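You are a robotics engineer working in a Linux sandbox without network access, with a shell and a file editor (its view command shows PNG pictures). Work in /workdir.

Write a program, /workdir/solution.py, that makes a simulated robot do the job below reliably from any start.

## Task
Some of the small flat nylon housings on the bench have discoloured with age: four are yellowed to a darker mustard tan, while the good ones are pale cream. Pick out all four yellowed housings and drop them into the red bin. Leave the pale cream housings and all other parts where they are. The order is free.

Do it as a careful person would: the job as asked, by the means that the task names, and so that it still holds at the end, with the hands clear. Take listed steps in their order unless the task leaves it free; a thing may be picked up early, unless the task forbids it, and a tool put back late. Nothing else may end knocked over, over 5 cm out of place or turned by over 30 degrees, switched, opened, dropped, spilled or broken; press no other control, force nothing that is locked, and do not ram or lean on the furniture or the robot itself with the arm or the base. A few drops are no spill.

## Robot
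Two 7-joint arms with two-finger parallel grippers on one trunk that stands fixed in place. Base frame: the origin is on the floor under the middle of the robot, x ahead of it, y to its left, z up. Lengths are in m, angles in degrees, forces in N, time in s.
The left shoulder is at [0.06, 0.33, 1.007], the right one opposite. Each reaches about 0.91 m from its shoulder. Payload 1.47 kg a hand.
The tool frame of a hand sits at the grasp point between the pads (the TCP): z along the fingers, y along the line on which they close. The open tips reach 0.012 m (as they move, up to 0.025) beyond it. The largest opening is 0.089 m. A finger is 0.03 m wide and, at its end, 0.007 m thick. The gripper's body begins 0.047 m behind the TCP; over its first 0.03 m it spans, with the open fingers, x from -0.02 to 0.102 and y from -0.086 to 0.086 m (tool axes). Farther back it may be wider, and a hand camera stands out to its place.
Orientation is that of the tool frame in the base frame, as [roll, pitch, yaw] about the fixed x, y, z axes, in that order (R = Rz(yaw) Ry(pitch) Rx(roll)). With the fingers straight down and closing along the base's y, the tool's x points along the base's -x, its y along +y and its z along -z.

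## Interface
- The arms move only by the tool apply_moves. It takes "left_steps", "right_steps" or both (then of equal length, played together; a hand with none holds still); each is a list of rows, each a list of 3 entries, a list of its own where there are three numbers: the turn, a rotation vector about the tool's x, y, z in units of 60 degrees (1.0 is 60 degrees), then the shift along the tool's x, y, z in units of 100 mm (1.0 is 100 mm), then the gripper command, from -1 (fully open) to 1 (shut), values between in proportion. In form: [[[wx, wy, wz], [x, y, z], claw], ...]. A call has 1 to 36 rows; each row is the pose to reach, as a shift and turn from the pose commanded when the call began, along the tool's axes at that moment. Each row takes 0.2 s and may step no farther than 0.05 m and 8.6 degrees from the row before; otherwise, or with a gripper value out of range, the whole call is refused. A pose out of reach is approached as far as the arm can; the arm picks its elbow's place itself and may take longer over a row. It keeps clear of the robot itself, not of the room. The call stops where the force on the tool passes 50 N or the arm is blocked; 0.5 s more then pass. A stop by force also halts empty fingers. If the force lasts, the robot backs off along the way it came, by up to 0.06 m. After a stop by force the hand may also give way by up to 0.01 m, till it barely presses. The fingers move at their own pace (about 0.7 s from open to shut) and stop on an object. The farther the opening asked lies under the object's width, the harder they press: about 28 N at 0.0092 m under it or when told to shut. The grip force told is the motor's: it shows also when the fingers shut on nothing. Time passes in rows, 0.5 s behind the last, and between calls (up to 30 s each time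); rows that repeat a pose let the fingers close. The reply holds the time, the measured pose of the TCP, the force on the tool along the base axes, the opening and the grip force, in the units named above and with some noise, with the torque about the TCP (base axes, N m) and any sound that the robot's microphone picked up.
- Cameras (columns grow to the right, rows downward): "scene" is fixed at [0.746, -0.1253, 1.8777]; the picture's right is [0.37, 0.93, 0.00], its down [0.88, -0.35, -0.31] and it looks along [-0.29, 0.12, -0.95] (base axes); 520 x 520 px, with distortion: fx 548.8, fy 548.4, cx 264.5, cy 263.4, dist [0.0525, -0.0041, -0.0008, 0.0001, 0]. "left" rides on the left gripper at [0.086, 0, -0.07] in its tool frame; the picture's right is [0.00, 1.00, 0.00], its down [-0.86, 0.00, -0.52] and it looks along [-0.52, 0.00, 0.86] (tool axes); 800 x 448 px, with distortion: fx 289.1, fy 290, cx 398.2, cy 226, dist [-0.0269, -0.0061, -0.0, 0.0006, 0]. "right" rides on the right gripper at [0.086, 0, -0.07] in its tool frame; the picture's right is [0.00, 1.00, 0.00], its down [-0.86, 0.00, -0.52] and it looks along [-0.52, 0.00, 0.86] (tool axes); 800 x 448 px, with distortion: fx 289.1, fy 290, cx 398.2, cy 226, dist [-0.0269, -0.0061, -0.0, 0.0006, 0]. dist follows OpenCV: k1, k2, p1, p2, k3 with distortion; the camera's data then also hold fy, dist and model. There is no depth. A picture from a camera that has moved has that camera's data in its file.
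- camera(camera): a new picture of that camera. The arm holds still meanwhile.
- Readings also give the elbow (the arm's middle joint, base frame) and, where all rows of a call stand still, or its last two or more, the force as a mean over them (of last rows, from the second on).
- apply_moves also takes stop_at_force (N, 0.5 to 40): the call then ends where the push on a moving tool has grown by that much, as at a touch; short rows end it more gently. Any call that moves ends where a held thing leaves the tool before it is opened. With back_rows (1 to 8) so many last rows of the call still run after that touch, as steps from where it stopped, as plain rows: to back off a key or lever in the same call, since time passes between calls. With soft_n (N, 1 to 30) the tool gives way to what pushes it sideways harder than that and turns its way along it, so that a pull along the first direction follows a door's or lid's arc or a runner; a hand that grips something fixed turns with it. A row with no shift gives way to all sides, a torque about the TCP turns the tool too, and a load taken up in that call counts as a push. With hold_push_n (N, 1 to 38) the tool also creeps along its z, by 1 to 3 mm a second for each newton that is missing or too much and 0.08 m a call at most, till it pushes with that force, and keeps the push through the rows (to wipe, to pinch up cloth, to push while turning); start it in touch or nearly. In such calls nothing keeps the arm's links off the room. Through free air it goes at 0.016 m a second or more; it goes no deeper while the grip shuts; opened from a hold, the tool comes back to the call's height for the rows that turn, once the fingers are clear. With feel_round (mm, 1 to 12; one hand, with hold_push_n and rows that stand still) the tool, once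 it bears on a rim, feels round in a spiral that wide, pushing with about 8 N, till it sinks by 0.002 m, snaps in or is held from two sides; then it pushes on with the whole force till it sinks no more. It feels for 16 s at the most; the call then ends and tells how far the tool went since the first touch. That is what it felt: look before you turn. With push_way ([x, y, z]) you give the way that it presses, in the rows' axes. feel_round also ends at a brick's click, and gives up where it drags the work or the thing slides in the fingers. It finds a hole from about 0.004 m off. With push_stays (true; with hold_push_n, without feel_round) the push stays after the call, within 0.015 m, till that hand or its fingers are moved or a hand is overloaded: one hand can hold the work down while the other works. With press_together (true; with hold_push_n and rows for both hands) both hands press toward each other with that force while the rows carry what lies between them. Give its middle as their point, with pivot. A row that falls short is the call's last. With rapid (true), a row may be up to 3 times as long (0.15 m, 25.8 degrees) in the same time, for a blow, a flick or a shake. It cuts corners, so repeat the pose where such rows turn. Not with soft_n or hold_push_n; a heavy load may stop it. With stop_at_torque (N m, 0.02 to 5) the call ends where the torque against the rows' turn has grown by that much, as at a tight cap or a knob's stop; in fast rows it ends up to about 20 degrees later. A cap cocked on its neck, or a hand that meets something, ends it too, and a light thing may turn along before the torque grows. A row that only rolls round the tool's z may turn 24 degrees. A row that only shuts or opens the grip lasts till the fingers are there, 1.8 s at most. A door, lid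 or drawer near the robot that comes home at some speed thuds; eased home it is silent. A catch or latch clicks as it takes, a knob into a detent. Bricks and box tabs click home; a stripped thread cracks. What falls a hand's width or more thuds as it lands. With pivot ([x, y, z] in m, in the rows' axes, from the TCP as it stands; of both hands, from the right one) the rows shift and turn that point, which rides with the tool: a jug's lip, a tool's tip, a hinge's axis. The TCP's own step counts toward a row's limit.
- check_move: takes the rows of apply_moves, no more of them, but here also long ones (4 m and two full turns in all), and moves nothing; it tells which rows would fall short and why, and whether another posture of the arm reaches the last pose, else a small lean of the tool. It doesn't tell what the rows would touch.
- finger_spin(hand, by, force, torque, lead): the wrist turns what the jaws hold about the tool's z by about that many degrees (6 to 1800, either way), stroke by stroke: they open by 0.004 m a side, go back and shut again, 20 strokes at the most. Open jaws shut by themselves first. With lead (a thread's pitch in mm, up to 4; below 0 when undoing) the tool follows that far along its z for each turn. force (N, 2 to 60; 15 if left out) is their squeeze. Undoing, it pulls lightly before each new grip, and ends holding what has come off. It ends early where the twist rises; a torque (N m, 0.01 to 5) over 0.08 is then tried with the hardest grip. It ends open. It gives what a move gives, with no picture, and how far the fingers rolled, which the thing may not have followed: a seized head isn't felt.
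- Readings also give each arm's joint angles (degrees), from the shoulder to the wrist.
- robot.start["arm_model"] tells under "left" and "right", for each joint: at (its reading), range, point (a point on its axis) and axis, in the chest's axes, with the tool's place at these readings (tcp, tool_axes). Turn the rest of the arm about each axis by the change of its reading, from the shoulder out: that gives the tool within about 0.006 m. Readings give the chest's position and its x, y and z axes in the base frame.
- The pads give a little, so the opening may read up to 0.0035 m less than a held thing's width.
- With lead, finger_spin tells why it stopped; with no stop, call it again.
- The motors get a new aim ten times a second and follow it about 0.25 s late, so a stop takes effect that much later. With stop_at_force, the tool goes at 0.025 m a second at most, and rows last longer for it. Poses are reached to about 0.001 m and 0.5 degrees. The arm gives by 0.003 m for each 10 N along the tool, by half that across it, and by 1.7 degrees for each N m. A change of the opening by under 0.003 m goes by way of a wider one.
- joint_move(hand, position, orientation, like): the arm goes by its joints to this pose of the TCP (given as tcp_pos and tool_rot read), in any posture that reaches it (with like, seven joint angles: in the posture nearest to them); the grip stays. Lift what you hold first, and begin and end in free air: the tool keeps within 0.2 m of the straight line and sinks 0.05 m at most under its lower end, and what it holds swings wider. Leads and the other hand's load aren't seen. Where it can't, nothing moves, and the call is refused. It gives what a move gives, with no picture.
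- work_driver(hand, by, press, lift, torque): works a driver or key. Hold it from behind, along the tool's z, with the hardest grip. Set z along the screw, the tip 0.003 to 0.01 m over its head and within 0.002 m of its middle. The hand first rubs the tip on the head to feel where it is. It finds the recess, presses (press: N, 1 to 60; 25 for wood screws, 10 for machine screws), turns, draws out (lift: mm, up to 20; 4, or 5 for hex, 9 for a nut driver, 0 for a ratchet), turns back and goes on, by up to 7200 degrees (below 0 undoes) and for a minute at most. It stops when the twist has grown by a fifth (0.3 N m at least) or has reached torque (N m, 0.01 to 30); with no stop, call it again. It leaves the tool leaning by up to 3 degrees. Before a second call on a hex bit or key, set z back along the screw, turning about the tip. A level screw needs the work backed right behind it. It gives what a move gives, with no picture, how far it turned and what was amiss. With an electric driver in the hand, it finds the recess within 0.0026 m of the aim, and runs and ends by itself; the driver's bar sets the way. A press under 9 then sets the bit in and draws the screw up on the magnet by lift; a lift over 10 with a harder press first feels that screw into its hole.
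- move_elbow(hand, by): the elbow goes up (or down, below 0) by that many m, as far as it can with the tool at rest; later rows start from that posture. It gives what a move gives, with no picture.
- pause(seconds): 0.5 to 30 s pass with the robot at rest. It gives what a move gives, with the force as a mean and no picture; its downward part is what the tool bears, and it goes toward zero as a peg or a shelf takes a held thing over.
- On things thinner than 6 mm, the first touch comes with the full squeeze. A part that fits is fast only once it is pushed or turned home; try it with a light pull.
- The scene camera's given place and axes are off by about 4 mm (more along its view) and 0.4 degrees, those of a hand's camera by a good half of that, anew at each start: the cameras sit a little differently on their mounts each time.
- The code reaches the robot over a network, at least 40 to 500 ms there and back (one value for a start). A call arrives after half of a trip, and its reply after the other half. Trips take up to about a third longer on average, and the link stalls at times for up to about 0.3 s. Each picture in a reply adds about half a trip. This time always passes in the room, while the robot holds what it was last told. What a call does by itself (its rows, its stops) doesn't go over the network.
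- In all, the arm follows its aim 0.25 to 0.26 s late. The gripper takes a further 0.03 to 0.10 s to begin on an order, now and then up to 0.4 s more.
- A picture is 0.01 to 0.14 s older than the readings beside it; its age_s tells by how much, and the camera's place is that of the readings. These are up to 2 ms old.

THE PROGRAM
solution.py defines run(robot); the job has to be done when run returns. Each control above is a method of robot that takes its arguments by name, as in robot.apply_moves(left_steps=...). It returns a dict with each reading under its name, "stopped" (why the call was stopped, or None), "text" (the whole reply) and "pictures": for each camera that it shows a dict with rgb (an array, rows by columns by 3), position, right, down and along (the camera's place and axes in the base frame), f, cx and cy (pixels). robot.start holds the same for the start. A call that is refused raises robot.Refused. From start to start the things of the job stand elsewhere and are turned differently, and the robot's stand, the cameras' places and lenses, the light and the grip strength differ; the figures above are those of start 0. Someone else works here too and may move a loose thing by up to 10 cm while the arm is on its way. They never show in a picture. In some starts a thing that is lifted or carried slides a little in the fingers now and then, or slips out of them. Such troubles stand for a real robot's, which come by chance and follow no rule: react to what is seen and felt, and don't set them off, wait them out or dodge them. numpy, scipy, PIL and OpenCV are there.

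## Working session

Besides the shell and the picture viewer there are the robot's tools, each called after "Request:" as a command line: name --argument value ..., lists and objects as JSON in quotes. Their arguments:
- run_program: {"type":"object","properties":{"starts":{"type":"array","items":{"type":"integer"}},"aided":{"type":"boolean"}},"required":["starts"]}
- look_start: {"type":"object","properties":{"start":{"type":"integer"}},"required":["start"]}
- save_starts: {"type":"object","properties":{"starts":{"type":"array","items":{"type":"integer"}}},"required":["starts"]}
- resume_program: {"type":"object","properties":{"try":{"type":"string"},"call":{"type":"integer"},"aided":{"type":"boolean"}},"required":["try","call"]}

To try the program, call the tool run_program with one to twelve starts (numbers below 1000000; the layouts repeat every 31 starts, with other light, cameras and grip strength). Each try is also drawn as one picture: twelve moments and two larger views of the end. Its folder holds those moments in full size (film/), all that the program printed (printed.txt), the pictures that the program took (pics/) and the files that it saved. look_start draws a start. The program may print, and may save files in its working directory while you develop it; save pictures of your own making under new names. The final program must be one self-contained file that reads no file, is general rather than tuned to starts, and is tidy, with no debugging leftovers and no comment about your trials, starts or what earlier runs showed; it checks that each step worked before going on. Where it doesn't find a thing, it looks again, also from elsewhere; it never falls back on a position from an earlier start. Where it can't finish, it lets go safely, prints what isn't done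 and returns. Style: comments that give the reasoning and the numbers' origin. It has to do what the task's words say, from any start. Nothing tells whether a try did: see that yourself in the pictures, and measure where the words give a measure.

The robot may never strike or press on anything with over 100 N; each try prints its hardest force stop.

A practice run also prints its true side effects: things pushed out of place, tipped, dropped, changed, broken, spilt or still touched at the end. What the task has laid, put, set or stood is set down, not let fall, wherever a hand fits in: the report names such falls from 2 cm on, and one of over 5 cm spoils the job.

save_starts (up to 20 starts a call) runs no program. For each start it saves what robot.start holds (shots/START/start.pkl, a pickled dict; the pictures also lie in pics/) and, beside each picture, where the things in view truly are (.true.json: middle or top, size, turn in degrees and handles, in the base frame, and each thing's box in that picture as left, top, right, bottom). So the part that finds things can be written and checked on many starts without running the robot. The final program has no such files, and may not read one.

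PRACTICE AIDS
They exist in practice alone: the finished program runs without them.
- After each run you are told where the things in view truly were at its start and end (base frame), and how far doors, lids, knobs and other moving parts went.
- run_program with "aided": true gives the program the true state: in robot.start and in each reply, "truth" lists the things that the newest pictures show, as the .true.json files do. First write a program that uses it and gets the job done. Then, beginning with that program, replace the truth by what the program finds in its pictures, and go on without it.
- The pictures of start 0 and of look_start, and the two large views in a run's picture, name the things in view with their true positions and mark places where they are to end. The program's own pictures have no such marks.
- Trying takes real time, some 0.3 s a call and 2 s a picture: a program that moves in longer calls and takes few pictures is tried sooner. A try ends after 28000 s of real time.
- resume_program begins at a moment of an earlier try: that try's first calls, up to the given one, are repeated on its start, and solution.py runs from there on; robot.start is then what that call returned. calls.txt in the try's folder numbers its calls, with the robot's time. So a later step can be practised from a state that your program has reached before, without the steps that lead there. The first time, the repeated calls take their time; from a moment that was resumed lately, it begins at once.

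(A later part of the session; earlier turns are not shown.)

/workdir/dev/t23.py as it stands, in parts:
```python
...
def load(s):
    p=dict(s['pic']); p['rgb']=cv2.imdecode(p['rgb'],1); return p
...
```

Request:
run_program --starts '[310,311,312,313,314,315,316,317,318,319,320,321]'

```text
start 310: the program ran to its end; ended at 138 s after 81 calls; force stops 0; side effects: none; picture: runs/019_start310/film.png
truly, at the start (base frame, m): yellowed nylon housing middle [0.504, -0.115, 0.864], turned -95.0 degrees; red scrap bin middle [0.605, -0.264, 0.9], turned -90.0 degrees; yellowed nylon housing middle [0.409, -0.092, 0.864], turned -78.0 degrees; yellowed nylon housing middle [0.508, 0.255, 0.864], turned 103.0 degrees; yellowed nylon housing middle [0.47, -0.046, 0.864], turned 138.0 degrees; pale nylon housing middle [0.484, 0.04, 0.864], turned -90.0 degrees; pale nylon housing middle [0.584, 0.15, 0.864], turned -90.0 degrees; nail brush middle [0.49, -0.43, 0.877], turned -10.0 degrees
truly, at the end (base frame, m): yellowed nylon housing middle [0.584, -0.246, 0.869], turned -156.0 degrees; red scrap bin middle [0.605, -0.264, 0.9], turned -90.0 degrees; yellowed nylon housing middle [0.629, -0.246, 0.869], turned -155.0 degrees; yellowed nylon housing middle [0.632, -0.294, 0.868], turned 7.0 degrees; yellowed nylon housing middle [0.58, -0.286, 0.873], turned 154.0 degrees; nail brush middle [0.49, -0.43, 0.877], turned -10.0 degrees; parts tray middle [0.53, -0.6, 0.875], turned -90.0 degrees; sponge middle [0.65, -0.42, 0.876]; degreaser spray bottle middle [0.66, -0.75, 0.972], turned -80.0 degrees
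truly, parts that move: kitchen scale tare button slides from 0 (shut) to 2 (open) mm: -0 at the start, -0 to -0 on the way, -0 at the end; degreaser spray bottle trigger turns from 0 (shut) to 20 (open) degrees: -0 at the start, -0 to -0 on the way, -0 at the end; tester power switch turns from -25 (shut) to 25 (open) degrees: -25 at the start, -25 to -25 on the way, -25 at the end; tester range dial turns from -80 (shut) to 80 (open) degrees: -80 at the start, -80 to -80 on the way, -80 at the end; coil test key slides from 0 (shut) to 4 (open) mm: -0 at the start, -0 to -0 on the way, -0 at the end; front contact leaf slides from 0 (shut) to 7 (open) mm: -0 at the start, -0 to -0 on the way, -0 at the end; lamp test key slides from 0 (shut) to 4 (open) mm: -0 at the start, -0 to -0 on the way, -0 at the end; rear contact leaf slides from 0 (shut) to 7 (open) mm: -0 at the start, -0 to -0 on the way, -0 at the end
Done: 4 yellowed housings went into the bin, 4 can be told apart there, and none is seen on the bench.

start 311: the program ran to its end; ended at 144 s after 85 calls; force stops 0; side effects: none; picture: runs/019_start311/film.png
truly, at the start (base frame, m): yellowed nylon housing middle [0.571, -0.059, 0.864], turned -92.0 degrees; red scrap bin middle [0.525, -0.228, 0.9], turned 170.0 degrees; yellowed nylon housing middle [0.564, 0.225, 0.864], turned -86.0 degrees; yellowed nylon housing middle [0.645, 0.052, 0.864], turned 23.0 degrees; yellowed nylon housing middle [0.484, 0.104, 0.864], turned 24.0 degrees; pale nylon housing middle [0.534, 0.04, 0.864], turned -90.0 degrees; pale nylon housing middle [0.634, 0.15, 0.864], turned -90.0 degrees
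truly, at the end (base frame, m): yellowed nylon housing middle [0.549, -0.208, 0.868], turned -162.0 degrees; red scrap bin middle [0.525, -0.228, 0.9], turned 170.0 degrees; yellowed nylon housing middle [0.502, -0.243, 0.872], turned -101.0 degrees; yellowed nylon housing middle [0.539, -0.254, 0.868], turned 10.0 degrees; yellowed nylon housing middle [0.504, -0.199, 0.868], turned 57.0 degrees; nail brush middle [0.54, -0.43, 0.877], turned -10.0 degrees; parts tray middle [0.58, -0.6, 0.875], turned -90.0 degrees; degreaser spray bottle trigger middle [0.705, -0.72, 1.04], turned to -0.0 degrees (shut 0.0, open 20.0); sponge middle [0.7, -0.42, 0.876]
truly, parts that move: kitchen scale tare button slides from 0 (shut) to 2 (open) mm: -0 at the start, -0 to -0 on the way, -0 at the end; degreaser spray bottle trigger turns from 0 (shut) to 20 (open) degrees: -0 at the start, -0 to -0 on the way, -0 at the end; tester power switch turns from -25 (shut) to 25 (open) degrees: -25 at the start, -25 to -25 on the way, -25 at the end; tester range dial turns from -80 (shut) to 80 (open) degrees: -80 at the start, -80 to -80 on the way, -80 at the end; coil test key slides from 0 (shut) to 4 (open) mm: -0 at the start, -0 to -0 on the way, -0 at the end
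Done: 4 yellowed housings went into the bin, 4 can be told apart there, and none is seen on the bench.

start 312: the program ran to its end; ended at 122 s after 79 calls; force stops 0; side effects: none; picture: runs/019_start312/film.png
truly, at the start (base frame, m): yellowed nylon housing middle [0.705, -0.082, 0.864], turned -21.0 degrees; red scrap bin middle [0.535, -0.321, 0.9], turned 44.0 degrees; yellowed nylon housing middle [0.612, 0.016, 0.864], turned -56.0 degrees; yellowed nylon housing middle [0.491, 0.1, 0.864], turned -60.0 degrees; yellowed nylon housing middle [0.465, -0.016, 0.864], turned 39.0 degrees; pale nylon housing middle [0.533, -0.01, 0.864], turned -90.0 degrees; pale nylon housing middle [0.634, 0.1, 0.864], turned -90.0 degrees
truly, at the end (base frame, m): yellowed nylon housing middle [0.53, -0.36, 0.868], turned -54.0 degrees; red scrap bin middle [0.535, -0.321, 0.9], turned 44.0 degrees; yellowed nylon housing middle [0.567, -0.324, 0.868], turned -71.0 degrees; yellowed nylon housing middle [0.535, -0.29, 0.868], turned -72.0 degrees; yellowed nylon housing middle [0.502, -0.322, 0.868], turned -24.0 degrees; nail brush middle [0.54, -0.48, 0.877], turned -10.0 degrees; parts tray middle [0.58, -0.65, 0.875], turned -90.0 degrees; kitchen scale tare button middle [0.514, 0.795, 0.879], slid to -0.0 (shut 0.0, open 0.002); sponge middle [0.7, -0.47, 0.876]
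truly, parts that move: kitchen scale tare button slides from 0 (shut) to 2 (open) mm: -0 at the start, -0 to -0 on the way, -0 at the end; degreaser spray bottle trigger turns from 0 (shut) to 20 (open) degrees: -0 at the start, -0 to -0 on the way, -0 at the end; tester power switch turns from -25 (shut) to 25 (open) degrees: -25 at the start, -25 to -25 on the way, -25 at the end; tester range dial turns from -80 (shut) to 80 (open) degrees: -80 at the start, -80 to -80 on the way, -80 at the end; coil test key slides from 0 (shut) to 4 (open) mm: -0 at the start, -0 to -0 on the way, -0 at the end; lamp test key slides from 0 (shut) to 4 (open) mm: -0 at the start, -0 to -0 on the way, -0 at the end
Done: 4 yellowed housings went into the bin, 4 can be told apart there, and none is seen on the bench.

start 313: the program ran to its end; ended at 135 s after 83 calls; force stops 0; side effects: none; picture: runs/019_start313/film.png
truly, at the start (base frame, m): yellowed nylon housing middle [0.426, -0.181, 0.864], turned -170.0 degrees; red scrap bin middle [0.606, -0.215, 0.9], turned -155.0 degrees; yellowed nylon housing middle [0.647, -0.009, 0.864], turned 1.0 degrees; yellowed nylon housing middle [0.477, 0.448, 0.864], turned 23.0 degrees; yellowed nylon housing middle [0.634, 0.221, 0.864], turned -19.0 degrees; pale nylon housing middle [0.484, 0.04, 0.864], turned -90.0 degrees; pale nylon housing middle [0.583, -0.06, 0.864], turned -90.0 degrees; pale nylon housing middle [0.584, 0.15, 0.864], turned -90.0 degrees; nail brush middle [0.49, -0.43, 0.877], turned -10.0 degrees
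truly, at the end (base frame, m): yellowed nylon housing middle [0.61, -0.197, 0.868], turned 133.0 degrees; red scrap bin middle [0.606, -0.215, 0.9], turned -155.0 degrees; yellowed nylon housing middle [0.633, -0.222, 0.872], turned -54.0 degrees; yellowed nylon housing middle [0.589, -0.245, 0.868], turned 21.0 degrees; yellowed nylon housing middle [0.572, -0.202, 0.872], turned 34.0 degrees; nail brush middle [0.49, -0.43, 0.877], turned -10.0 degrees; parts tray middle [0.53, -0.6, 0.875], turned -90.0 degrees; sponge middle [0.65, -0.42, 0.876]
truly, parts that move: kitchen scale tare button slides from 0 (shut) to 2 (open) mm: -0 at the start, -0 to -0 on the way, -0 at the end; degreaser spray bottle trigger turns from 0 (shut) to 20 (open) degrees: -0 at the start, -0 to -0 on the way, -0 at the end; tester power switch turns from -25 (shut) to 25 (open) degrees: -25 at the start, -25 to -25 on the way, -25 at the end; tester range dial turns from -80 (shut) to 80 (open) degrees: -80 at the start, -80 to -80 on the way, -80 at the end; coil test key slides from 0 (shut) to 4 (open) mm: -0 at the start, -0 to -0 on the way, -0 at the end
Done: 4 yellowed housings went into the bin, 4 can be told apart there, and none is seen on the bench.

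start 314: the program ran to its end; ended at 157 s after 94 calls; force stops 0; side effects: none; picture: runs/019_start314/film.png
truly, at the start (base frame, m): yellowed nylon housing middle [0.689, 0.084, 0.864], turned 165.0 degrees; red scrap bin middle [0.597, -0.172, 0.9], turned -151.0 degrees; yellowed nylon housing middle [0.748, 0.097, 0.864], turned 177.0 degrees; yellowed nylon housing middle [0.566, 0.337, 0.864], turned -164.0 degrees; yellowed nylon housing middle [0.548, 0.229, 0.864], turned -51.0 degrees; pale nylon housing middle [0.584, 0.09, 0.864], turned -90.0 degrees; pale nylon housing middle [0.683, -0.01, 0.864], turned -90.0 degrees
truly, at the end (base frame, m): yellowed nylon housing middle [0.633, -0.182, 0.868], turned 111.0 degrees; red scrap bin middle [0.597, -0.172, 0.9], turned -151.0 degrees; yellowed nylon housing middle [0.597, -0.14, 0.868], turned -174.0 degrees; yellowed nylon housing middle [0.587, -0.194, 0.868], turned -169.0 degrees; yellowed nylon housing middle [0.558, -0.162, 0.868], turned -73.0 degrees; nail brush middle [0.59, -0.38, 0.877], turned -10.0 degrees; parts tray middle [0.63, -0.55, 0.875], turned -90.0 degrees; degreaser spray bottle trigger middle [0.755, -0.67, 1.04], turned to -0.0 degrees (shut 0.0, open 20.0)
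truly, parts that move: degreaser spray bottle trigger turns from 0 (shut) to 20 (open) degrees: -0 at the start, -0 to -0 on the way, -0 at the end; tester power switch turns from -25 (shut) to 25 (open) degrees: -25 at the start, -25 to -25 on the way, -25 at the end; tester range dial turns from -80 (shut) to 80 (open) degrees: -80 at the start, -80 to -80 on the way, -80 at the end
Done: 4 yellowed housings went into the bin, 4 can be told apart there, and none is seen on the bench.

start 315: the program ran to its end; ended at 217 s after 100 calls; force stops 0; side effects: none; picture: runs/019_start315/film.png
truly, at the start (base frame, m): yellowed nylon housing middle [0.424, 0.177, 0.864], turned -115.0 degrees; red scrap bin middle [0.562, -0.19, 0.9], turned -129.0 degrees; yellowed nylon housing middle [0.655, 0.181, 0.864], turned -124.0 degrees; yellowed nylon housing middle [0.576, 0.261, 0.864], turned 69.0 degrees; yellowed nylon housing middle [0.648, 0.04, 0.864], turned 40.0 degrees; pale nylon housing middle [0.584, -0.01, 0.864], turned -90.0 degrees; pale nylon housing middle [0.484, 0.09, 0.864], turned -90.0 degrees; pale nylon housing middle [0.584, 0.2, 0.864], turned -90.0 degrees; nail brush middle [0.49, -0.38, 0.877], turned -10.0 degrees; tubular connector middle [0.755, 0.023, 0.865], turned -160.0 degrees; tubular connector middle [0.777, -0.02, 0.865], turned -172.0 degrees; tubular connector middle [0.757, 0.078, 0.865], turned -24.0 degrees; tubular connector middle [0.771, 0.073, 0.873], turned -82.0 degrees; tubular connector middle [0.783, 0.032, 0.865], turned -134.0 degrees
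truly, at the end (base frame, m): yellowed nylon housing middle [0.592, -0.186, 0.868], turned 166.0 degrees; red scrap bin middle [0.562, -0.19, 0.9], turned -129.0 degrees; yellowed nylon housing middle [0.523, -0.194, 0.868], turned 161.0 degrees; yellowed nylon housing middle [0.567, -0.23, 0.868], turned 45.0 degrees; yellowed nylon housing middle [0.561, -0.158, 0.868], turned -118.0 degrees; parts tray middle [0.53, -0.55, 0.875], turned -90.0 degrees; nail brush middle [0.49, -0.38, 0.877], turned -10.0 degrees; degreaser spray bottle middle [0.66, -0.7, 0.972], turned -80.0 degrees; sponge middle [0.65, -0.37, 0.876]; green pass bin middle [0.53, -0.83, 0.9], turned -90.0 degrees
truly, parts that move: kitchen scale tare button slides from 0 (shut) to 2 (open) mm: -0 at the start, -0 to -0 on the way, -0 at the end; degreaser spray bottle trigger turns from 0 (shut) to 20 (open) degrees: -0 at the start, -0 to -0 on the way, -0 at the end; tester power switch turns from -25 (shut) to 25 (open) degrees: -25 at the start, -25 to -25 on the way, -25 at the end; tester range dial turns from -80 (shut) to 80 (open) degrees: -80 at the start, -80 to -80 on the way, -80 at the end
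Done: 4 yellowed housings went into the bin, 4 can be told apart there, and none is seen on the bench.

start 316: the program ran to its end; ended at 249 s after 132 calls; force stops 0; side effects: none; picture: runs/019_start316/film.png
truly, at the start (base frame, m): yellowed nylon housing middle [0.405, 0.208, 0.864], turned 111.0 degrees; red scrap bin middle [0.594, -0.187, 0.9], turned 77.0 degrees; yellowed nylon housing middle [0.397, 0.103, 0.864], turned -99.0 degrees; yellowed nylon housing middle [0.501, 0.34, 0.864], turned 47.0 degrees; yellowed nylon housing middle [0.488, 0.4, 0.864], turned -95.0 degrees; pale nylon housing middle [0.484, 0.09, 0.864], turned -90.0 degrees; pale nylon housing middle [0.583, -0.01, 0.864], turned -90.0 degrees; pale nylon housing middle [0.584, 0.2, 0.864], turned -90.0 degrees
truly, at the end (base frame, m): yellowed nylon housing middle [0.565, -0.212, 0.868], turned -15.0 degrees; red scrap bin middle [0.594, -0.187, 0.9], turned 77.0 degrees; yellowed nylon housing middle [0.608, -0.218, 0.868], turned -123.0 degrees; yellowed nylon housing middle [0.58, -0.153, 0.868], turned 153.0 degrees; yellowed nylon housing middle [0.527, -0.173, 0.868], turned 164.0 degrees; parts tray middle [0.53, -0.55, 0.875], turned -90.0 degrees; nail brush middle [0.49, -0.38, 0.877], turned -10.0 degrees; degreaser spray bottle middle [0.66, -0.7, 0.972], turned -80.0 degrees; sponge middle [0.65, -0.37, 0.876]; green pass bin middle [0.53, -0.83, 0.9], turned -90.0 degrees
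truly, parts that move: kitchen scale tare button slides from 0 (shut) to 2 (open) mm: -0 at the start, -0 to -0 on the way, -0 at the end; degreaser spray bottle trigger turns from 0 (shut) to 20 (open) degrees: -0 at the start, -0 to -0 on the way, -0 at the end; tester power switch turns from -25 (shut) to 25 (open) degrees: -25 at the start, -25 to -25 on the way, -25 at the end; tester range dial turns from -80 (shut) to 80 (open) degrees: -80 at the start, -80 to -80 on the way, -80 at the end; coil test key slides from 0 (shut) to 4 (open) mm: -0 at the start, -0 to -0 on the way, -0 at the end; front contact leaf slides from 0 (shut) to 7 (open) mm: -0 at the start, -0 to -0 on the way, -0 at the end; lamp test key slides from 0 (shut) to 4 (open) mm: -0 at the start, -0 to -0 on the way, -0 at the end
Done: 4 yellowed housings went into the bin, 4 can be told apart there, and none is seen on the bench.

start 317: the program ran to its end; ended at 179 s after 102 calls; force stops 0; side effects: none; picture: runs/019_start317/film.png
truly, at the start (base frame, m): yellowed nylon housing middle [0.452, -0.048, 0.864], turned -32.0 degrees; red scrap bin middle [0.576, -0.244, 0.9], turned 13.0 degrees; yellowed nylon housing middle [0.711, 0.061, 0.864], turned -125.0 degrees; yellowed nylon housing middle [0.49, 0.422, 0.864], turned -140.0 degrees; yellowed nylon housing middle [0.464, 0.264, 0.864], turned -58.0 degrees; pale nylon housing middle [0.534, 0.04, 0.864], turned -90.0 degrees; pale nylon housing middle [0.633, -0.06, 0.864], turned -90.0 degrees
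truly, at the end (base frame, m): yellowed nylon housing middle [0.562, -0.274, 0.868], turned -139.0 degrees; red scrap bin middle [0.576, -0.244, 0.9], turned 13.0 degrees; yellowed nylon housing middle [0.549, -0.229, 0.868], turned -140.0 degrees; yellowed nylon housing middle [0.615, -0.265, 0.868], turned -60.0 degrees; yellowed nylon housing middle [0.601, -0.219, 0.868], turned 140.0 degrees; nail brush middle [0.54, -0.43, 0.877], turned -10.0 degrees; parts tray middle [0.58, -0.6, 0.875], turned -90.0 degrees; sponge middle [0.7, -0.42, 0.876]
truly, parts that move: kitchen scale tare button slides from 0 (shut) to 2 (open) mm: -0 at the start, -0 to -0 on the way, -0 at the end; degreaser spray bottle trigger turns from 0 (shut) to 20 (open) degrees: -0 at the start, -0 to -0 on the way, -0 at the end; tester power switch turns from -25 (shut) to 25 (open) degrees: -25 at the start, -25 to -25 on the way, -25 at the end; tester range dial turns from -80 (shut) to 80 (open) degrees: -80 at the start, -80 to -80 on the way, -80 at the end; coil test key slides from 0 (shut) to 4 (open) mm: -0 at the start, -0 to -0 on the way, -0 at the end
Done: 4 yellowed housings went into the bin, 4 can be told apart there, and none is seen on the bench.

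start 318: the program ran to its end; ended at 155 s after 101 calls; force stops 0; side effects: none; picture: runs/019_start318/film.png
truly, at the start (base frame, m): yellowed nylon housing middle [0.559, -0.149, 0.864], turned -12.0 degrees; red scrap bin middle [0.555, -0.293, 0.9], turned 79.0 degrees; yellowed nylon housing middle [0.63, -0.052, 0.864], turned -19.0 degrees; yellowed nylon housing middle [0.459, 0.08, 0.864], turned 78.0 degrees; yellowed nylon housing middle [0.592, 0.18, 0.864], turned -40.0 degrees; pale nylon housing middle [0.533, -0.01, 0.864], turned -90.0 degrees; pale nylon housing middle [0.634, 0.1, 0.864], turned -90.0 degrees
truly, at the end (base frame, m): yellowed nylon housing middle [0.53, -0.308, 0.868], turned 14.0 degrees; red scrap bin middle [0.555, -0.293, 0.9], turned 79.0 degrees; yellowed nylon housing middle [0.58, -0.318, 0.868], turned -35.0 degrees; yellowed nylon housing middle [0.58, -0.284, 0.873], turned 2.0 degrees; yellowed nylon housing middle [0.535, -0.266, 0.872], turned 38.0 degrees; nail brush middle [0.54, -0.48, 0.877], turned -10.0 degrees; parts tray middle [0.58, -0.65, 0.875], turned -90.0 degrees; sponge middle [0.7, -0.47, 0.876]; degreaser spray bottle trigger middle [0.705, -0.77, 1.04], turned to -0.0 degrees (shut 0.0, open 20.0)
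truly, parts that move: kitchen scale tare button slides from 0 (shut) to 2 (open) mm: -0 at the start, -0 to -0 on the way, -0 at the end; degreaser spray bottle trigger turns from 0 (shut) to 20 (open) degrees: -0 at the start, -0 to -0 on the way, -0 at the end; tester power switch turns from -25 (shut) to 25 (open) degrees: -25 at the start, -25 to -25 on the way, -25 at the end; tester range dial turns from -80 (shut) to 80 (open) degrees: -80 at the start, -80 to -80 on the way, -80 at the end; coil test key slides from 0 (shut) to 4 (open) mm: -0 at the start, -0 to -0 on the way, -0 at the end
Done: 4 yellowed housings went into the bin, 4 can be told apart there, and none is seen on the bench.

start 319: the program ran to its end; ended at 268 s after 134 calls; force stops 0; side effects: none; picture: runs/019_start319/film.png
truly, at the start (base frame, m): yellowed nylon housing middle [0.702, -0.151, 0.864], turned -3.0 degrees; red scrap bin middle [0.531, -0.334, 0.9], turned -6.0 degrees; yellowed nylon housing middle [0.557, 0.209, 0.864], turned 69.0 degrees; yellowed nylon housing middle [0.447, 0.234, 0.864], turned 17.0 degrees; yellowed nylon housing middle [0.588, 0.316, 0.864], turned -39.0 degrees; degreaser spray bottle trigger middle [0.705, -0.77, 1.04], turned to -0.0 degrees (shut 0.0, open 20.0); parts tray middle [0.58, -0.65, 0.875], turned -90.0 degrees; nail brush middle [0.54, -0.48, 0.877], turned -10.0 degrees; degreaser spray bottle middle [0.71, -0.8, 0.972], turned -80.0 degrees; sponge middle [0.7, -0.47, 0.876]; pale nylon housing middle [0.533, -0.01, 0.864], turned -90.0 degrees; green pass bin middle [0.58, -0.93, 0.9], turned -90.0 degrees; lamp test key middle [0.822, -0.644, 0.924], slid to -0.0 (shut 0.0, open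 0.004); coil test key middle [0.822, -0.598, 0.924], slid to -0.0 (shut 0.0, open 0.004); pale nylon housing middle [0.634, 0.1, 0.864], turned -90.0 degrees; tester range dial middle [0.816, -0.518, 0.929], turned to -80.0 degrees (shut -80.0, open 80.0)
truly, at the end (base frame, m): yellowed nylon housing middle [0.511, -0.353, 0.868], turned 44.0 degrees; red scrap bin middle [0.531, -0.334, 0.9], turned -6.0 degrees; yellowed nylon housing middle [0.563, -0.335, 0.868], turned 84.0 degrees; yellowed nylon housing middle [0.546, -0.364, 0.874], turned -72.0 degrees; yellowed nylon housing middle [0.511, -0.31, 0.872], turned -130.0 degrees; nail brush middle [0.54, -0.48, 0.877], turned -10.0 degrees; parts tray middle [0.58, -0.65, 0.875], turned -90.0 degrees; sponge middle [0.7, -0.47, 0.876]
truly, parts that move: degreaser spray bottle trigger turns from 0 (shut) to 20 (open) degrees: -0 at the start, -0 to -0 on the way, -0 at the end; lamp test key slides from 0 (shut) to 4 (open) mm: -0 at the start, -0 to -0 on the way, -0 at the end; coil test key slides from 0 (shut) to 4 (open) mm: -0 at the start, -0 to -0 on the way, -0 at the end; tester range dial turns from -80 (shut) to 80 (open) degrees: -80 at the start, -80 to -80 on the way, -80 at the end; kitchen scale tare button slides from 0 (shut) to 2 (open) mm: -0 at the start, -0 to -0 on the way, -0 at the end; tester power switch turns from -25 (shut) to 25 (open) degrees: -25 at the start, -25 to -25 on the way, -25 at the end
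Done: 4 yellowed housings went into the bin, 4 can be told apart there, and none is seen on the bench.

start 320: the program ran to its end; ended at 172 s after 89 calls; force stops 0; side effects: none; picture: runs/019_start320/film.png
truly, at the start (base frame, m): yellowed nylon housing middle [0.402, -0.042, 0.864], turned -161.0 degrees; red scrap bin middle [0.506, -0.224, 0.9], turned -44.0 degrees; yellowed nylon housing middle [0.458, 0.162, 0.864], turned -158.0 degrees; yellowed nylon housing middle [0.54, 0.228, 0.864], turned -17.0 degrees; yellowed nylon housing middle [0.631, 0.271, 0.864], turned 113.0 degrees; pale nylon housing middle [0.484, 0.04, 0.864], turned -90.0 degrees; pale nylon housing middle [0.584, -0.06, 0.864], turned -90.0 degrees; pale nylon housing middle [0.584, 0.15, 0.864], turned -90.0 degrees
truly, at the end (base frame, m): yellowed nylon housing middle [0.476, -0.226, 0.868], turned -157.0 degrees; red scrap bin middle [0.506, -0.224, 0.9], turned -44.0 degrees; yellowed nylon housing middle [0.512, -0.191, 0.868], turned -159.0 degrees; yellowed nylon housing middle [0.51, -0.265, 0.868], turned 25.0 degrees; yellowed nylon housing middle [0.539, -0.226, 0.868], turned 87.0 degrees; nail brush middle [0.49, -0.43, 0.877], turned -10.0 degrees; parts tray middle [0.53, -0.6, 0.875], turned -90.0 degrees; degreaser spray bottle trigger middle [0.655, -0.72, 1.04], turned to -0.0 degrees (shut 0.0, open 20.0); sponge middle [0.65, -0.42, 0.876]; degreaser spray bottle middle [0.66, -0.75, 0.972], turned -80.0 degrees
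truly, parts that move: kitchen scale tare button slides from 0 (shut) to 2 (open) mm: -0 at the start, -0 to -0 on the way, -0 at the end; degreaser spray bottle trigger turns from 0 (shut) to 20 (open) degrees: -0 at the start, -0 to -0 on the way, -0 at the end; tester power switch turns from -25 (shut) to 25 (open) degrees: -25 at the start, -25 to -25 on the way, -25 at the end; tester range dial turns from -80 (shut) to 80 (open) degrees: -80 at the start, -80 to -80 on the way, -80 at the end; coil test key slides from 0 (shut) to 4 (open) mm: -0 at the start, -0 to -0 on the way, -0 at the end
Done: 4 yellowed housings went into the bin, 4 can be told apart there, and none is seen on the bench.

start 321: the program ran to its end; ended at 155 s after 96 calls; force stops 0; side effects: none; picture: runs/019_start321/film.png
truly, at the start (base frame, m): yellowed nylon housing middle [0.465, -0.112, 0.864], turned -68.0 degrees; red scrap bin middle [0.652, -0.188, 0.9], turned -77.0 degrees; yellowed nylon housing middle [0.631, 0.086, 0.864], turned 50.0 degrees; yellowed nylon housing middle [0.701, 0.096, 0.864], turned -110.0 degrees; yellowed nylon housing middle [0.562, 0.347, 0.864], turned 12.0 degrees; pale nylon housing middle [0.534, 0.04, 0.864], turned -90.0 degrees; pale nylon housing middle [0.634, -0.06, 0.864], turned -90.0 degrees; pale nylon housing middle [0.634, 0.15, 0.864], turned -90.0 degrees
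truly, at the end (base frame, m): yellowed nylon housing middle [0.622, -0.174, 0.868], turned -91.0 degrees; red scrap bin middle [0.652, -0.188, 0.9], turned -77.0 degrees; yellowed nylon housing middle [0.641, -0.23, 0.868], turned 13.0 degrees; yellowed nylon housing middle [0.706, -0.19, 0.869], turned 51.0 degrees; yellowed nylon housing middle [0.677, -0.206, 0.873], turned 55.0 degrees; nail brush middle [0.54, -0.43, 0.877], turned -10.0 degrees; parts tray middle [0.58, -0.6, 0.875], turned -90.0 degrees; sponge middle [0.7, -0.42, 0.876]
truly, parts that move: kitchen scale tare button slides from 0 (shut) to 2 (open) mm: -0 at the start, -0 to -0 on the way, -0 at the end; degreaser spray bottle trigger turns from 0 (shut) to 20 (open) degrees: -0 at the start, -0 to -0 on the way, -0 at the end; tester power switch turns from -25 (shut) to 25 (open) degrees: -25 at the start, -25 to -25 on the way, -25 at the end; tester range dial turns from -80 (shut) to 80 (open) degrees: -80 at the start, -80 to -80 on the way, -80 at the end
Done: 4 yellowed housings went into the bin, 4 can be told apart there, and none is seen on the bench.
```

```bash
cd /workdir && ls runs/019_start316 runs/019_start316/pics | head -30; head -c 2500 runs/019_start316/calls.txt
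```

```text
runs/019_start316:
calls.txt
film
film.png
pics
printed.txt
solution.py

runs/019_start316/pics:
000_left.json
000_left.png
000_right.json
000_right.png
000_scene.json
000_scene.png
005_scene.json
005_scene.png
008_right.json
008_right.png
009_scene.json
009_scene.png
014_right.json
014_right.png
022_right.json
022_right.png
023_scene.json
023_scene.png
025_right.json
025_right.png
026_scene.json
1 2.2 s apply_moves
2 5.8 s apply_moves
3 7.3 s joint_move
4 7.6 s camera
5 12.8 s apply_moves
6 13.1 s camera
7 13.8 s camera
8 15.5 s apply_moves
9 21.1 s apply_moves
10 22.1 s apply_moves
11 22.4 s camera
12 24.9 s apply_moves
13 27.2 s apply_moves
14 28.6 s apply_moves
15 33.1 s apply_moves
16 34.8 s apply_moves
17 35.1 s camera
18 35.7 s camera
19 38.7 s apply_moves
20 39.0 s camera
21 39.6 s camera
22 41.3 s apply_moves
23 46.9 s apply_moves
24 47.9 s apply_moves
25 48.2 s camera
26 50.6 s apply_moves
27 52.0 s apply_moves
28 54.7 s apply_moves
29 54.9 s camera
30 55.4 s camera
31 59.0 s apply_moves
32 60.9 s apply_moves
33 62.1 s apply_moves
34 64.1 s apply_moves
35 65.5 s apply_moves
36 65.8 s camera
37 70.2 s apply_moves
38 70.5 s camera
39 71.0 s camera
40 73.5 s apply_moves
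41 79.1 s apply_moves
42 80.0 s apply_moves
43 80.3 s camera
44 82.8 s apply_moves
45 84.1 s apply_moves
46 87.7 s apply_moves
47 90.1 s apply_moves
48 91.5 s apply_moves
49 91.7 s camera
50 96.6 s apply_moves
51 99.0 s apply_moves
52 99.2 s camera
53 99.8 s camera
54 101.5 s apply_moves
55 107.2 s apply_moves
56 108.2 s apply_moves
57 108.5 s camera
58 110.7 s apply_moves
59 112.1 s apply_moves
60 114.0 s apply_moves
61 114.3 s camera
62 114.7 s camera
63 118.3 s apply_moves
64 120.3 s apply_moves
65 121.5 s apply_moves
66 123.6 s apply_moves
67 125.2 s apply_moves
68 125.4 s camera
69 128.9 s apply_moves
70 131.1 s apply_moves
71 131.4 s camera
72 132.0 s camera
73 133.7 s apply_moves
74 139.3 s apply_moves
75 140.3 s apply_moves
76 140.6 s camera
77 143.0 s apply_moves
78 144.4 s apply_moves
79 148.9 s apply_moves
80 152.7 s apply_moves
81 152.9 s camera
82 153.4 s camera
83 156.5 s apply_moves
84 158.7 s apply_moves
85 160.0 s apply_moves
86 162.2 s apply_moves
87 165.0 s apply_moves
88 165.3 s camera
89 169.6 s apply_moves
90 169.8 s camera
91 170.4 s camera
92 172.1 s apply_moves
93 177.8 s apply_moves
94 178.7 s apply_moves
95 179.0 s camera
96 181.4 s apply_moves
97 182.8 s apply_moves
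98 185.7 s apply_moves
99 188.1 s apply_moves
100 188.3 s camera
101 192.0 s apply_moves
102 192.3 s camera
103 196.1 s apply_moves
104 196.4 s camera
105 196.9 s camera
106 198.8 s apply_moves
107 203.7 s apply_moves
108 204.7 s apply_moves
109 205.0 s camera
110 207.6 s apply_moves
111 210.0 s apply_moves
112 211.4 s apply_moves
113 213.8 s apply_moves
114 214.1 s camera
115 214.6 s camera
116 216.4 s apply_moves
117 222.1 s apply_moves
118 223.2 s apply_moves
119 223.4 s camera
120 2
```

View /workdir/runs/019_start316/film.png

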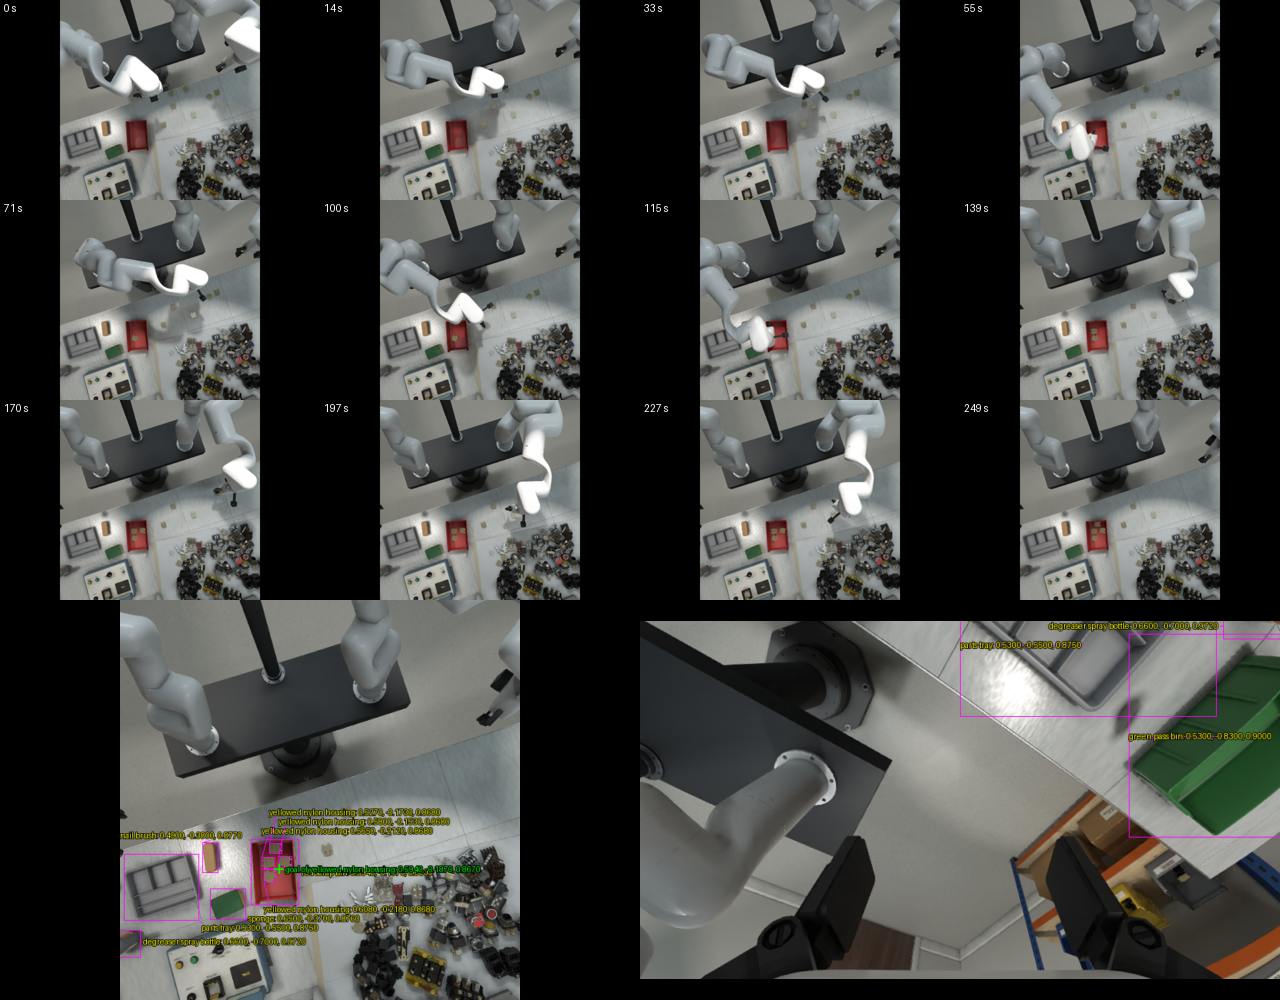

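```bash
cd /workdir && cat runs/019_start316/pics/008_right.json; echo; cat > dev/seq.py <<'E'
import sys,glob,json,os,numpy as np
for run in sys.argv[1:]:
    out=[]
    for f in sorted(glob.glob(f'{run}/pics/*.json')):
        n,c=os.path.basename(f)[:-5].split('_')[:2]
        if n=='000' or 'true' in f: continue
        if c=='scene': out.append('s'); continue
        j=json.load(open(f)); j=j.get('camera',j) if isinstance(j.get('camera'),dict) else j
        p,d,a=(np.array(j[k]) for k in ('position','down','along'))
        x=-.86*d-.52*a; z=-.52*d+.86*a; x/=np.linalg.norm(x); z/=np.linalg.norm(z)
        t=p-.086*x+.07*z
        kind='TAKE' if t[2]<.93 else 'bin' if 1.003<t[2]<1.02 and t[1]<0 else 'up'
        out.append(f'{kind}{int(n)}{c[0]}({t[0]:.2f},{t[1]:.2f})')
    print(run[-3:],'takes',sum('TAKE' in o for o in out),' '.join(out)); print()
E
python3 dev/seq.py runs/019_start*
```

```text
{"position": [0.3094, 0.1174, 1.0607], "right": [0.1747, 0.9847, 0.001], "down": [0.8428, -0.1501, 0.5169], "along": [0.5091, -0.0895, -0.856], "f": 289.1, "cx": 398.2, "cy": 226.0, "fy": 290.0, "dist": [-0.0269, -0.0061, -0.0, 0.0006, 0], "model": "radial", "age_s": 0.045}
310 takes 4 s up8r(0.51,-0.12) s TAKE14r(0.51,-0.12) up19r(0.59,-0.25) s bin28r(0.63,-0.32) up30r(0.41,-0.09) s TAKE36r(0.41,-0.09) up41r(0.63,-0.24) s bin49r(0.58,-0.21) up52r(0.47,-0.04) s TAKE58r(0.47,-0.05) up63r(0.58,-0.29) s bin71r(0.58,-0.32) up75l(0.51,0.25) s TAKE81l(0.51,0.25) up87l(0.62,-0.27) s bin95l(0.56,-0.22) s

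311 takes 4 s up8r(0.57,-0.06) s TAKE14r(0.57,-0.06) up20r(0.55,-0.21) s bin28r(0.47,-0.24) up31r(0.63,0.05) s TAKE37r(0.65,0.05) up43r(0.54,-0.25) s bin51r(0.47,-0.24) up55r(0.48,0.09) s TAKE61r(0.48,0.10) up66r(0.51,-0.20) s bin76r(0.57,-0.26) up80l(0.56,0.22) up82l(0.49,0.14) s TAKE88l(0.56,0.23) up93l(0.49,-0.24) s bin101l(0.49,-0.18) s

312 takes 4 s up8r(0.70,-0.09) s TAKE14r(0.70,-0.08) up19r(0.53,-0.35) s bin27r(0.49,-0.36) up30r(0.46,-0.02) s TAKE36r(0.46,-0.02) up41r(0.50,-0.32) s bin49r(0.51,-0.37) up52r(0.61,0.01) s TAKE58r(0.61,0.02) up63r(0.56,-0.32) s bin71r(0.48,-0.34) up74r(0.49,0.10) s TAKE80r(0.49,0.10) up85r(0.53,-0.29) s bin93r(0.48,-0.34) s

313 takes 4 s up8r(0.42,-0.18) s TAKE14r(0.42,-0.18) up19r(0.61,-0.19) s bin27r(0.56,-0.26) up30r(0.64,-0.01) s TAKE36r(0.64,-0.01) up41r(0.63,-0.22) s bin49r(0.56,-0.25) up53l(0.63,0.22) up56l(0.56,0.13) s TAKE62l(0.63,0.22) up67l(0.58,-0.19) s bin75l(0.56,-0.17) up78l(0.47,0.44) s TAKE84l(0.48,0.44) up89l(0.59,-0.23) s bin97l(0.57,-0.17) s

314 takes 4 s up11l(0.67,0.09) s up20r(0.64,0.10) s up25l(0.68,0.14) s TAKE31l(0.68,0.14) up36l(0.61,-0.18) s bin46l(0.55,-0.13) up48l(0.72,0.10) s TAKE54l(0.75,0.10) up60l(0.59,-0.14) s bin68l(0.55,-0.13) up71l(0.55,0.23) s TAKE77l(0.55,0.23) up83l(0.56,-0.16) s bin91l(0.55,-0.13) up93l(0.56,0.34) s TAKE99l(0.56,0.34) up104l(0.59,-0.19) s bin112l(0.55,-0.13) s

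315 takes 5 s up8l(0.65,0.04) s TAKE14l(0.65,0.04) up22r(0.64,0.03) s up27l(0.64,0.11) s TAKE33l(0.63,0.12) up40l(0.56,-0.16) s bin49l(0.53,-0.15) up53r(0.43,0.17) up56r(0.48,0.07) s TAKE62r(0.42,0.17) up67r(0.59,-0.19) s bin75r(0.58,-0.14) up79l(0.66,0.18) s TAKE85l(0.65,0.18) up90l(0.53,-0.18) s bin98l(0.52,-0.15) up100l(0.58,0.26) up103l(0.51,0.17) s TAKE108l(0.58,0.26) up113l(0.56,-0.21) s bin121l(0.52,-0.15) s

316 takes 8 s up8r(0.39,0.10) s TAKE14r(0.39,0.10) up22r(0.39,0.10) s up25r(0.46,0.03) s TAKE31r(0.46,0.04) up36r(0.61,-0.21) s bin44r(0.56,-0.24) up47r(0.41,0.21) s TAKE53r(0.41,0.21) bin60r(0.58,-0.13) up64r(0.51,-0.03) s TAKE70r(0.51,-0.02) up75r(0.57,-0.21) s bin83r(0.58,-0.25) up87l(0.50,0.33) s TAKE93l(0.50,0.34) up99l(0.58,-0.15) s bin107l(0.56,-0.15) up109l(0.49,0.40) s TAKE114l(0.49,0.40) up120l(0.56,0.08) s up125l(0.54,0.22) s TAKE130l(0.55,0.22) up136l(0.55,0.22) s TAKE141l(0.55,0.22) up146l(0.56,-0.19) s bin153l(0.55,-0.14) s

317 takes 4 s up10r(0.45,-0.05) s up17r(0.45,-0.05) s up22r(0.47,-0.10) s TAKE28r(0.47,-0.10) up33r(0.56,-0.27) s bin41r(0.53,-0.28) up45r(0.69,0.03) s TAKE51r(0.71,0.06) up56r(0.55,-0.23) s bin64r(0.53,-0.28) up68r(0.45,0.25) s up74l(0.47,0.26) up78l(0.40,0.17) s TAKE84l(0.47,0.27) up91l(0.58,-0.22) s bin99l(0.54,-0.20) up102l(0.49,0.42) s TAKE108l(0.49,0.42) up112l(0.59,-0.26) s bin121l(0.54,-0.20) s

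318 takes 5 s up8r(0.56,-0.15) s TAKE14r(0.56,-0.15) bin21r(0.52,-0.34) up24r(0.63,-0.05) s TAKE30r(0.63,-0.05) up35r(0.57,-0.32) s bin43r(0.52,-0.34) up46r(0.56,-0.18) up48r(0.54,-0.29) up50r(0.48,-0.10) s TAKE56r(0.56,-0.18) up61r(0.53,-0.31) s bin69r(0.54,-0.35) up72r(0.46,0.08) s TAKE78r(0.46,0.08) up83r(0.58,-0.28) s bin91r(0.57,-0.35) up95l(0.59,0.18) up97l(0.51,0.10) s TAKE103l(0.59,0.18) up108l(0.53,-0.26) s bin117l(0.52,-0.25) s

319 takes 6 s up7r(0.70,-0.15) up10r(0.68,-0.26) s TAKE17r(0.70,-0.15) up22r(0.50,-0.35) s bin32r(0.48,-0.31) up37l(0.56,0.21) up39l(0.49,0.12) s TAKE46l(0.56,0.21) up51l(0.55,-0.30) s bin59l(0.52,-0.31) up65r(0.45,0.22) s TAKE71r(0.45,0.24) up79l(0.44,0.24) up83l(0.37,0.15) up86l(0.42,0.35) up89l(0.32,0.27) up92l(0.59,0.32) up95l(0.53,0.22) s TAKE101l(0.59,0.32) up109l(0.59,0.32) s TAKE114l(0.58,0.32) up120l(0.50,-0.30) s bin127l(0.51,-0.31) up133r(0.50,0.17) s TAKE138r(0.50,0.18) up144r(0.55,-0.36) s bin151r(0.48,-0.35) s bin157r(0.48,-0.31) s

320 takes 4 s up10r(0.40,-0.04) s TAKE16r(0.40,-0.04) up21r(0.48,-0.23) s bin29r(0.53,-0.28) up33r(0.46,0.16) s TAKE40r(0.46,0.16) up46r(0.51,-0.20) s bin55r(0.53,-0.28) up59l(0.54,0.23) up62l(0.47,0.14) s TAKE68l(0.54,0.23) up74l(0.50,-0.25) s bin82l(0.47,-0.18) up86l(0.63,0.27) s TAKE92l(0.63,0.27) up98l(0.53,-0.22) s bin106l(0.47,-0.18) s

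321 takes 5 s up9r(0.46,-0.11) s TAKE15r(0.47,-0.11) up21r(0.47,-0.11) s up24r(0.52,-0.03) s TAKE30r(0.52,-0.03) up35r(0.62,-0.17) s bin43r(0.64,-0.24) up47l(0.64,0.09) s TAKE53l(0.63,0.09) up58l(0.63,-0.20) s bin67l(0.61,-0.15) up69l(0.68,0.09) s TAKE75l(0.70,0.10) up80l(0.65,-0.20) s bin88l(0.63,-0.15) up91l(0.56,0.35) s TAKE97l(0.56,0.35) up103l(0.67,-0.19) s bin111l(0.60,-0.15) s
```

```bash
cd /workdir && python3 - <<'E'
import cv2,numpy as np,glob
L=[(315,14),(316,14),(316,53),(316,60),(316,120),(316,130),(316,136),(318,14),(318,21),(319,71),(319,101),(319,109),(321,15),(317,10),(317,17),(314,11)]
ims=[]
for s,n in L:
    f=glob.glob(f'runs/019_start{s}/pics/{n:03d}_*.png')[0]; im=cv2.resize(cv2.imread(f),(400,224),interpolation=cv2.INTER_AREA)
    cv2.putText(im,f'{s} #{n}',(4,16),0,.6,(0,255,255),2); ims.append(im)
cv2.imwrite('dev/a.png',np.vstack([np.hstack(ims[k:k+4]) for k in range(0,16,4)]))
E
for s in 315 316 318 319 321; do echo $s; awk '{d=$2-p; p=$2; printf "%s%.1f ", ($4=="camera"?"C":""), d}' runs/019_start$s/calls.txt; echo; done
```

```text
315
4.5 2.7 3.3 C0.4 5.7 C0.4 C0.8 2.7 5.9 1.1 C0.4 2.6 2.3 1.7 4.0 4.4 C0.4 C0.9 5.4 3.7 C0.4 C0.9 1.9 5.6 1.1 C0.4 2.6 2.3 4.7 1.5 C0.4 C0.6 3.0 2.1 1.1 2.3 2.3 C0.4 6.0 4.5 C0.4 2.6 C0.4 C0.9 1.8 5.7 1.1 C0.4 2.6 1.7 3.5 C0.4 C0.6 4.6 2.1 1.3 2.3 1.7 C0.4 3.9 3.7 C0.4 C0.8 2.7 5.8 1.2 C0.4 2.6 1.7 3.4 C0.4 C0.7 2.9 2.2 1.3 2.3 3.3 C0.4 3.8 C0.4 1.8 C0.4 C0.8 1.8 5.8 1.2 C0.5 2.6 1.6 4.2 C0.4 C0.7 2.9 2.1 1.8 3.1 2.3 C0.4 5.3 C0.4 
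316
2.2 3.6 1.5 C0.3 5.2 C0.3 C0.7 1.7 5.6 1.0 C0.3 2.5 2.3 1.4 4.5 1.7 C0.3 C0.6 3.0 C0.3 C0.6 1.7 5.6 1.0 C0.3 2.4 1.4 2.7 C0.2 C0.5 3.6 1.9 1.2 2.0 1.4 C0.3 4.4 C0.3 C0.5 2.5 5.6 0.9 C0.3 2.5 1.3 3.6 2.4 1.4 C0.2 4.9 2.4 C0.2 C0.6 1.7 5.7 1.0 C0.3 2.2 1.4 1.9 C0.3 C0.4 3.6 2.0 1.2 2.1 1.6 C0.2 3.5 2.2 C0.3 C0.6 1.7 5.6 1.0 C0.3 2.4 1.4 4.5 3.8 C0.2 C0.5 3.1 2.2 1.3 2.2 2.8 C0.3 4.3 C0.2 C0.6 1.7 5.7 0.9 C0.3 2.4 1.4 2.9 2.4 C0.2 3.7 C0.3 3.8 C0.3 C0.5 1.9 4.9 1.0 C0.3 2.6 2.4 1.4 2.4 C0.3 C0.5 1.8 5.7 1.1 C0.2 2.3 1.4 3.8 C0.2 C0.5 3.5 2.0 1.3 2.2 2.2 C0.2 5.0 C0.3 
318
3.7 1.6 2.9 1.7 C0.0 4.6 C0.1 C0.2 2.2 5.3 0.7 C0.1 1.9 1.3 2.2 2.2 1.1 C0.1 3.3 C0.0 C0.4 1.6 5.4 0.8 C0.0 2.1 1.9 3.0 C0.1 C0.1 3.3 2.9 0.9 2.0 1.4 C0.1 2.7 C0.1 1.3 C0.1 1.8 C0.0 C0.3 1.4 5.5 0.7 C0.1 1.9 1.2 1.5 C0.0 C0.2 3.2 1.8 1.1 1.9 1.2 C0.0 3.8 C0.1 C0.3 0.8 5.5 0.7 C0.1 2.0 1.2 2.7 C0.0 C0.1 3.3 1.7 1.2 1.9 1.3 C0.1 3.2 3.0 C0.0 1.5 C0.0 C0.3 2.0 5.5 0.7 C0.1 2.6 1.2 3.8 C0.1 C0.1 2.0 1.7 0.8 2.0 0.7 0.9 C0.1 5.5 1.4 C0.0 
319
3.8 2.0 2.0 C0.4 4.8 C0.4 2.7 C0.4 C0.7 2.0 1.8 5.8 1.1 C0.4 2.5 1.6 3.1 C0.4 C0.6 3.6 2.1 1.3 2.3 1.5 1.1 C0.4 3.2 3.1 1.2 C0.3 1.9 C0.3 C0.8 3.4 1.2 5.8 1.1 C0.4 2.5 1.7 3.8 C0.3 C0.7 2.2 2.1 1.9 2.5 1.3 C0.4 6.7 5.2 2.3 C0.5 C0.7 2.2 5.8 1.2 C0.5 2.6 2.3 2.3 5.7 4.4 C0.4 2.6 1.2 C0.5 3.2 1.0 C0.5 2.0 C0.4 3.0 1.9 C0.4 2.7 C0.4 C0.7 2.8 5.1 1.1 C0.4 2.5 2.3 2.3 4.6 1.9 1.2 C0.4 C0.8 1.8 5.8 1.1 C0.5 2.4 1.6 4.3 1.2 C0.5 C0.6 2.1 2.1 1.3 2.4 2.2 C0.4 5.9 2.6 5.4 C0.5 C0.7 2.6 5.6 1.2 C0.4 2.5 1.7 3.8 1.1 C0.5 C0.6 3.7 2.2 1.3 2.4 1.5 C0.4 2.8 C0.5 3.2 1.1 C0.4 3.1 C0.4 
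321
4.4 2.3 3.0 1.5 C0.1 3.9 0.7 C0.1 C0.2 1.5 5.4 0.8 C0.0 2.2 2.0 1.1 3.2 C0.1 C0.2 1.6 C0.1 C0.3 1.4 5.5 0.8 C0.0 2.2 1.3 2.0 C0.1 C0.1 3.1 1.8 1.0 2.0 1.3 C0.1 3.2 3.7 C0.1 C0.3 1.5 5.5 0.8 C0.0 2.2 1.9 2.6 C0.1 C0.1 3.6 1.8 1.2 2.0 2.0 C0.0 2.5 C0.1 C0.3 1.4 5.6 0.8 C0.0 2.2 1.9 3.1 C0.1 C0.1 2.6 2.6 0.9 2.0 1.4 C0.1 3.7 C0.1 C0.2 1.5 5.5 0.7 C0.1 2.1 1.2 3.9 0.7 C0.1 C0.2 3.2 1.8 1.1 1.9 1.7 C0.1 5.6 2.1 C0.1 
```

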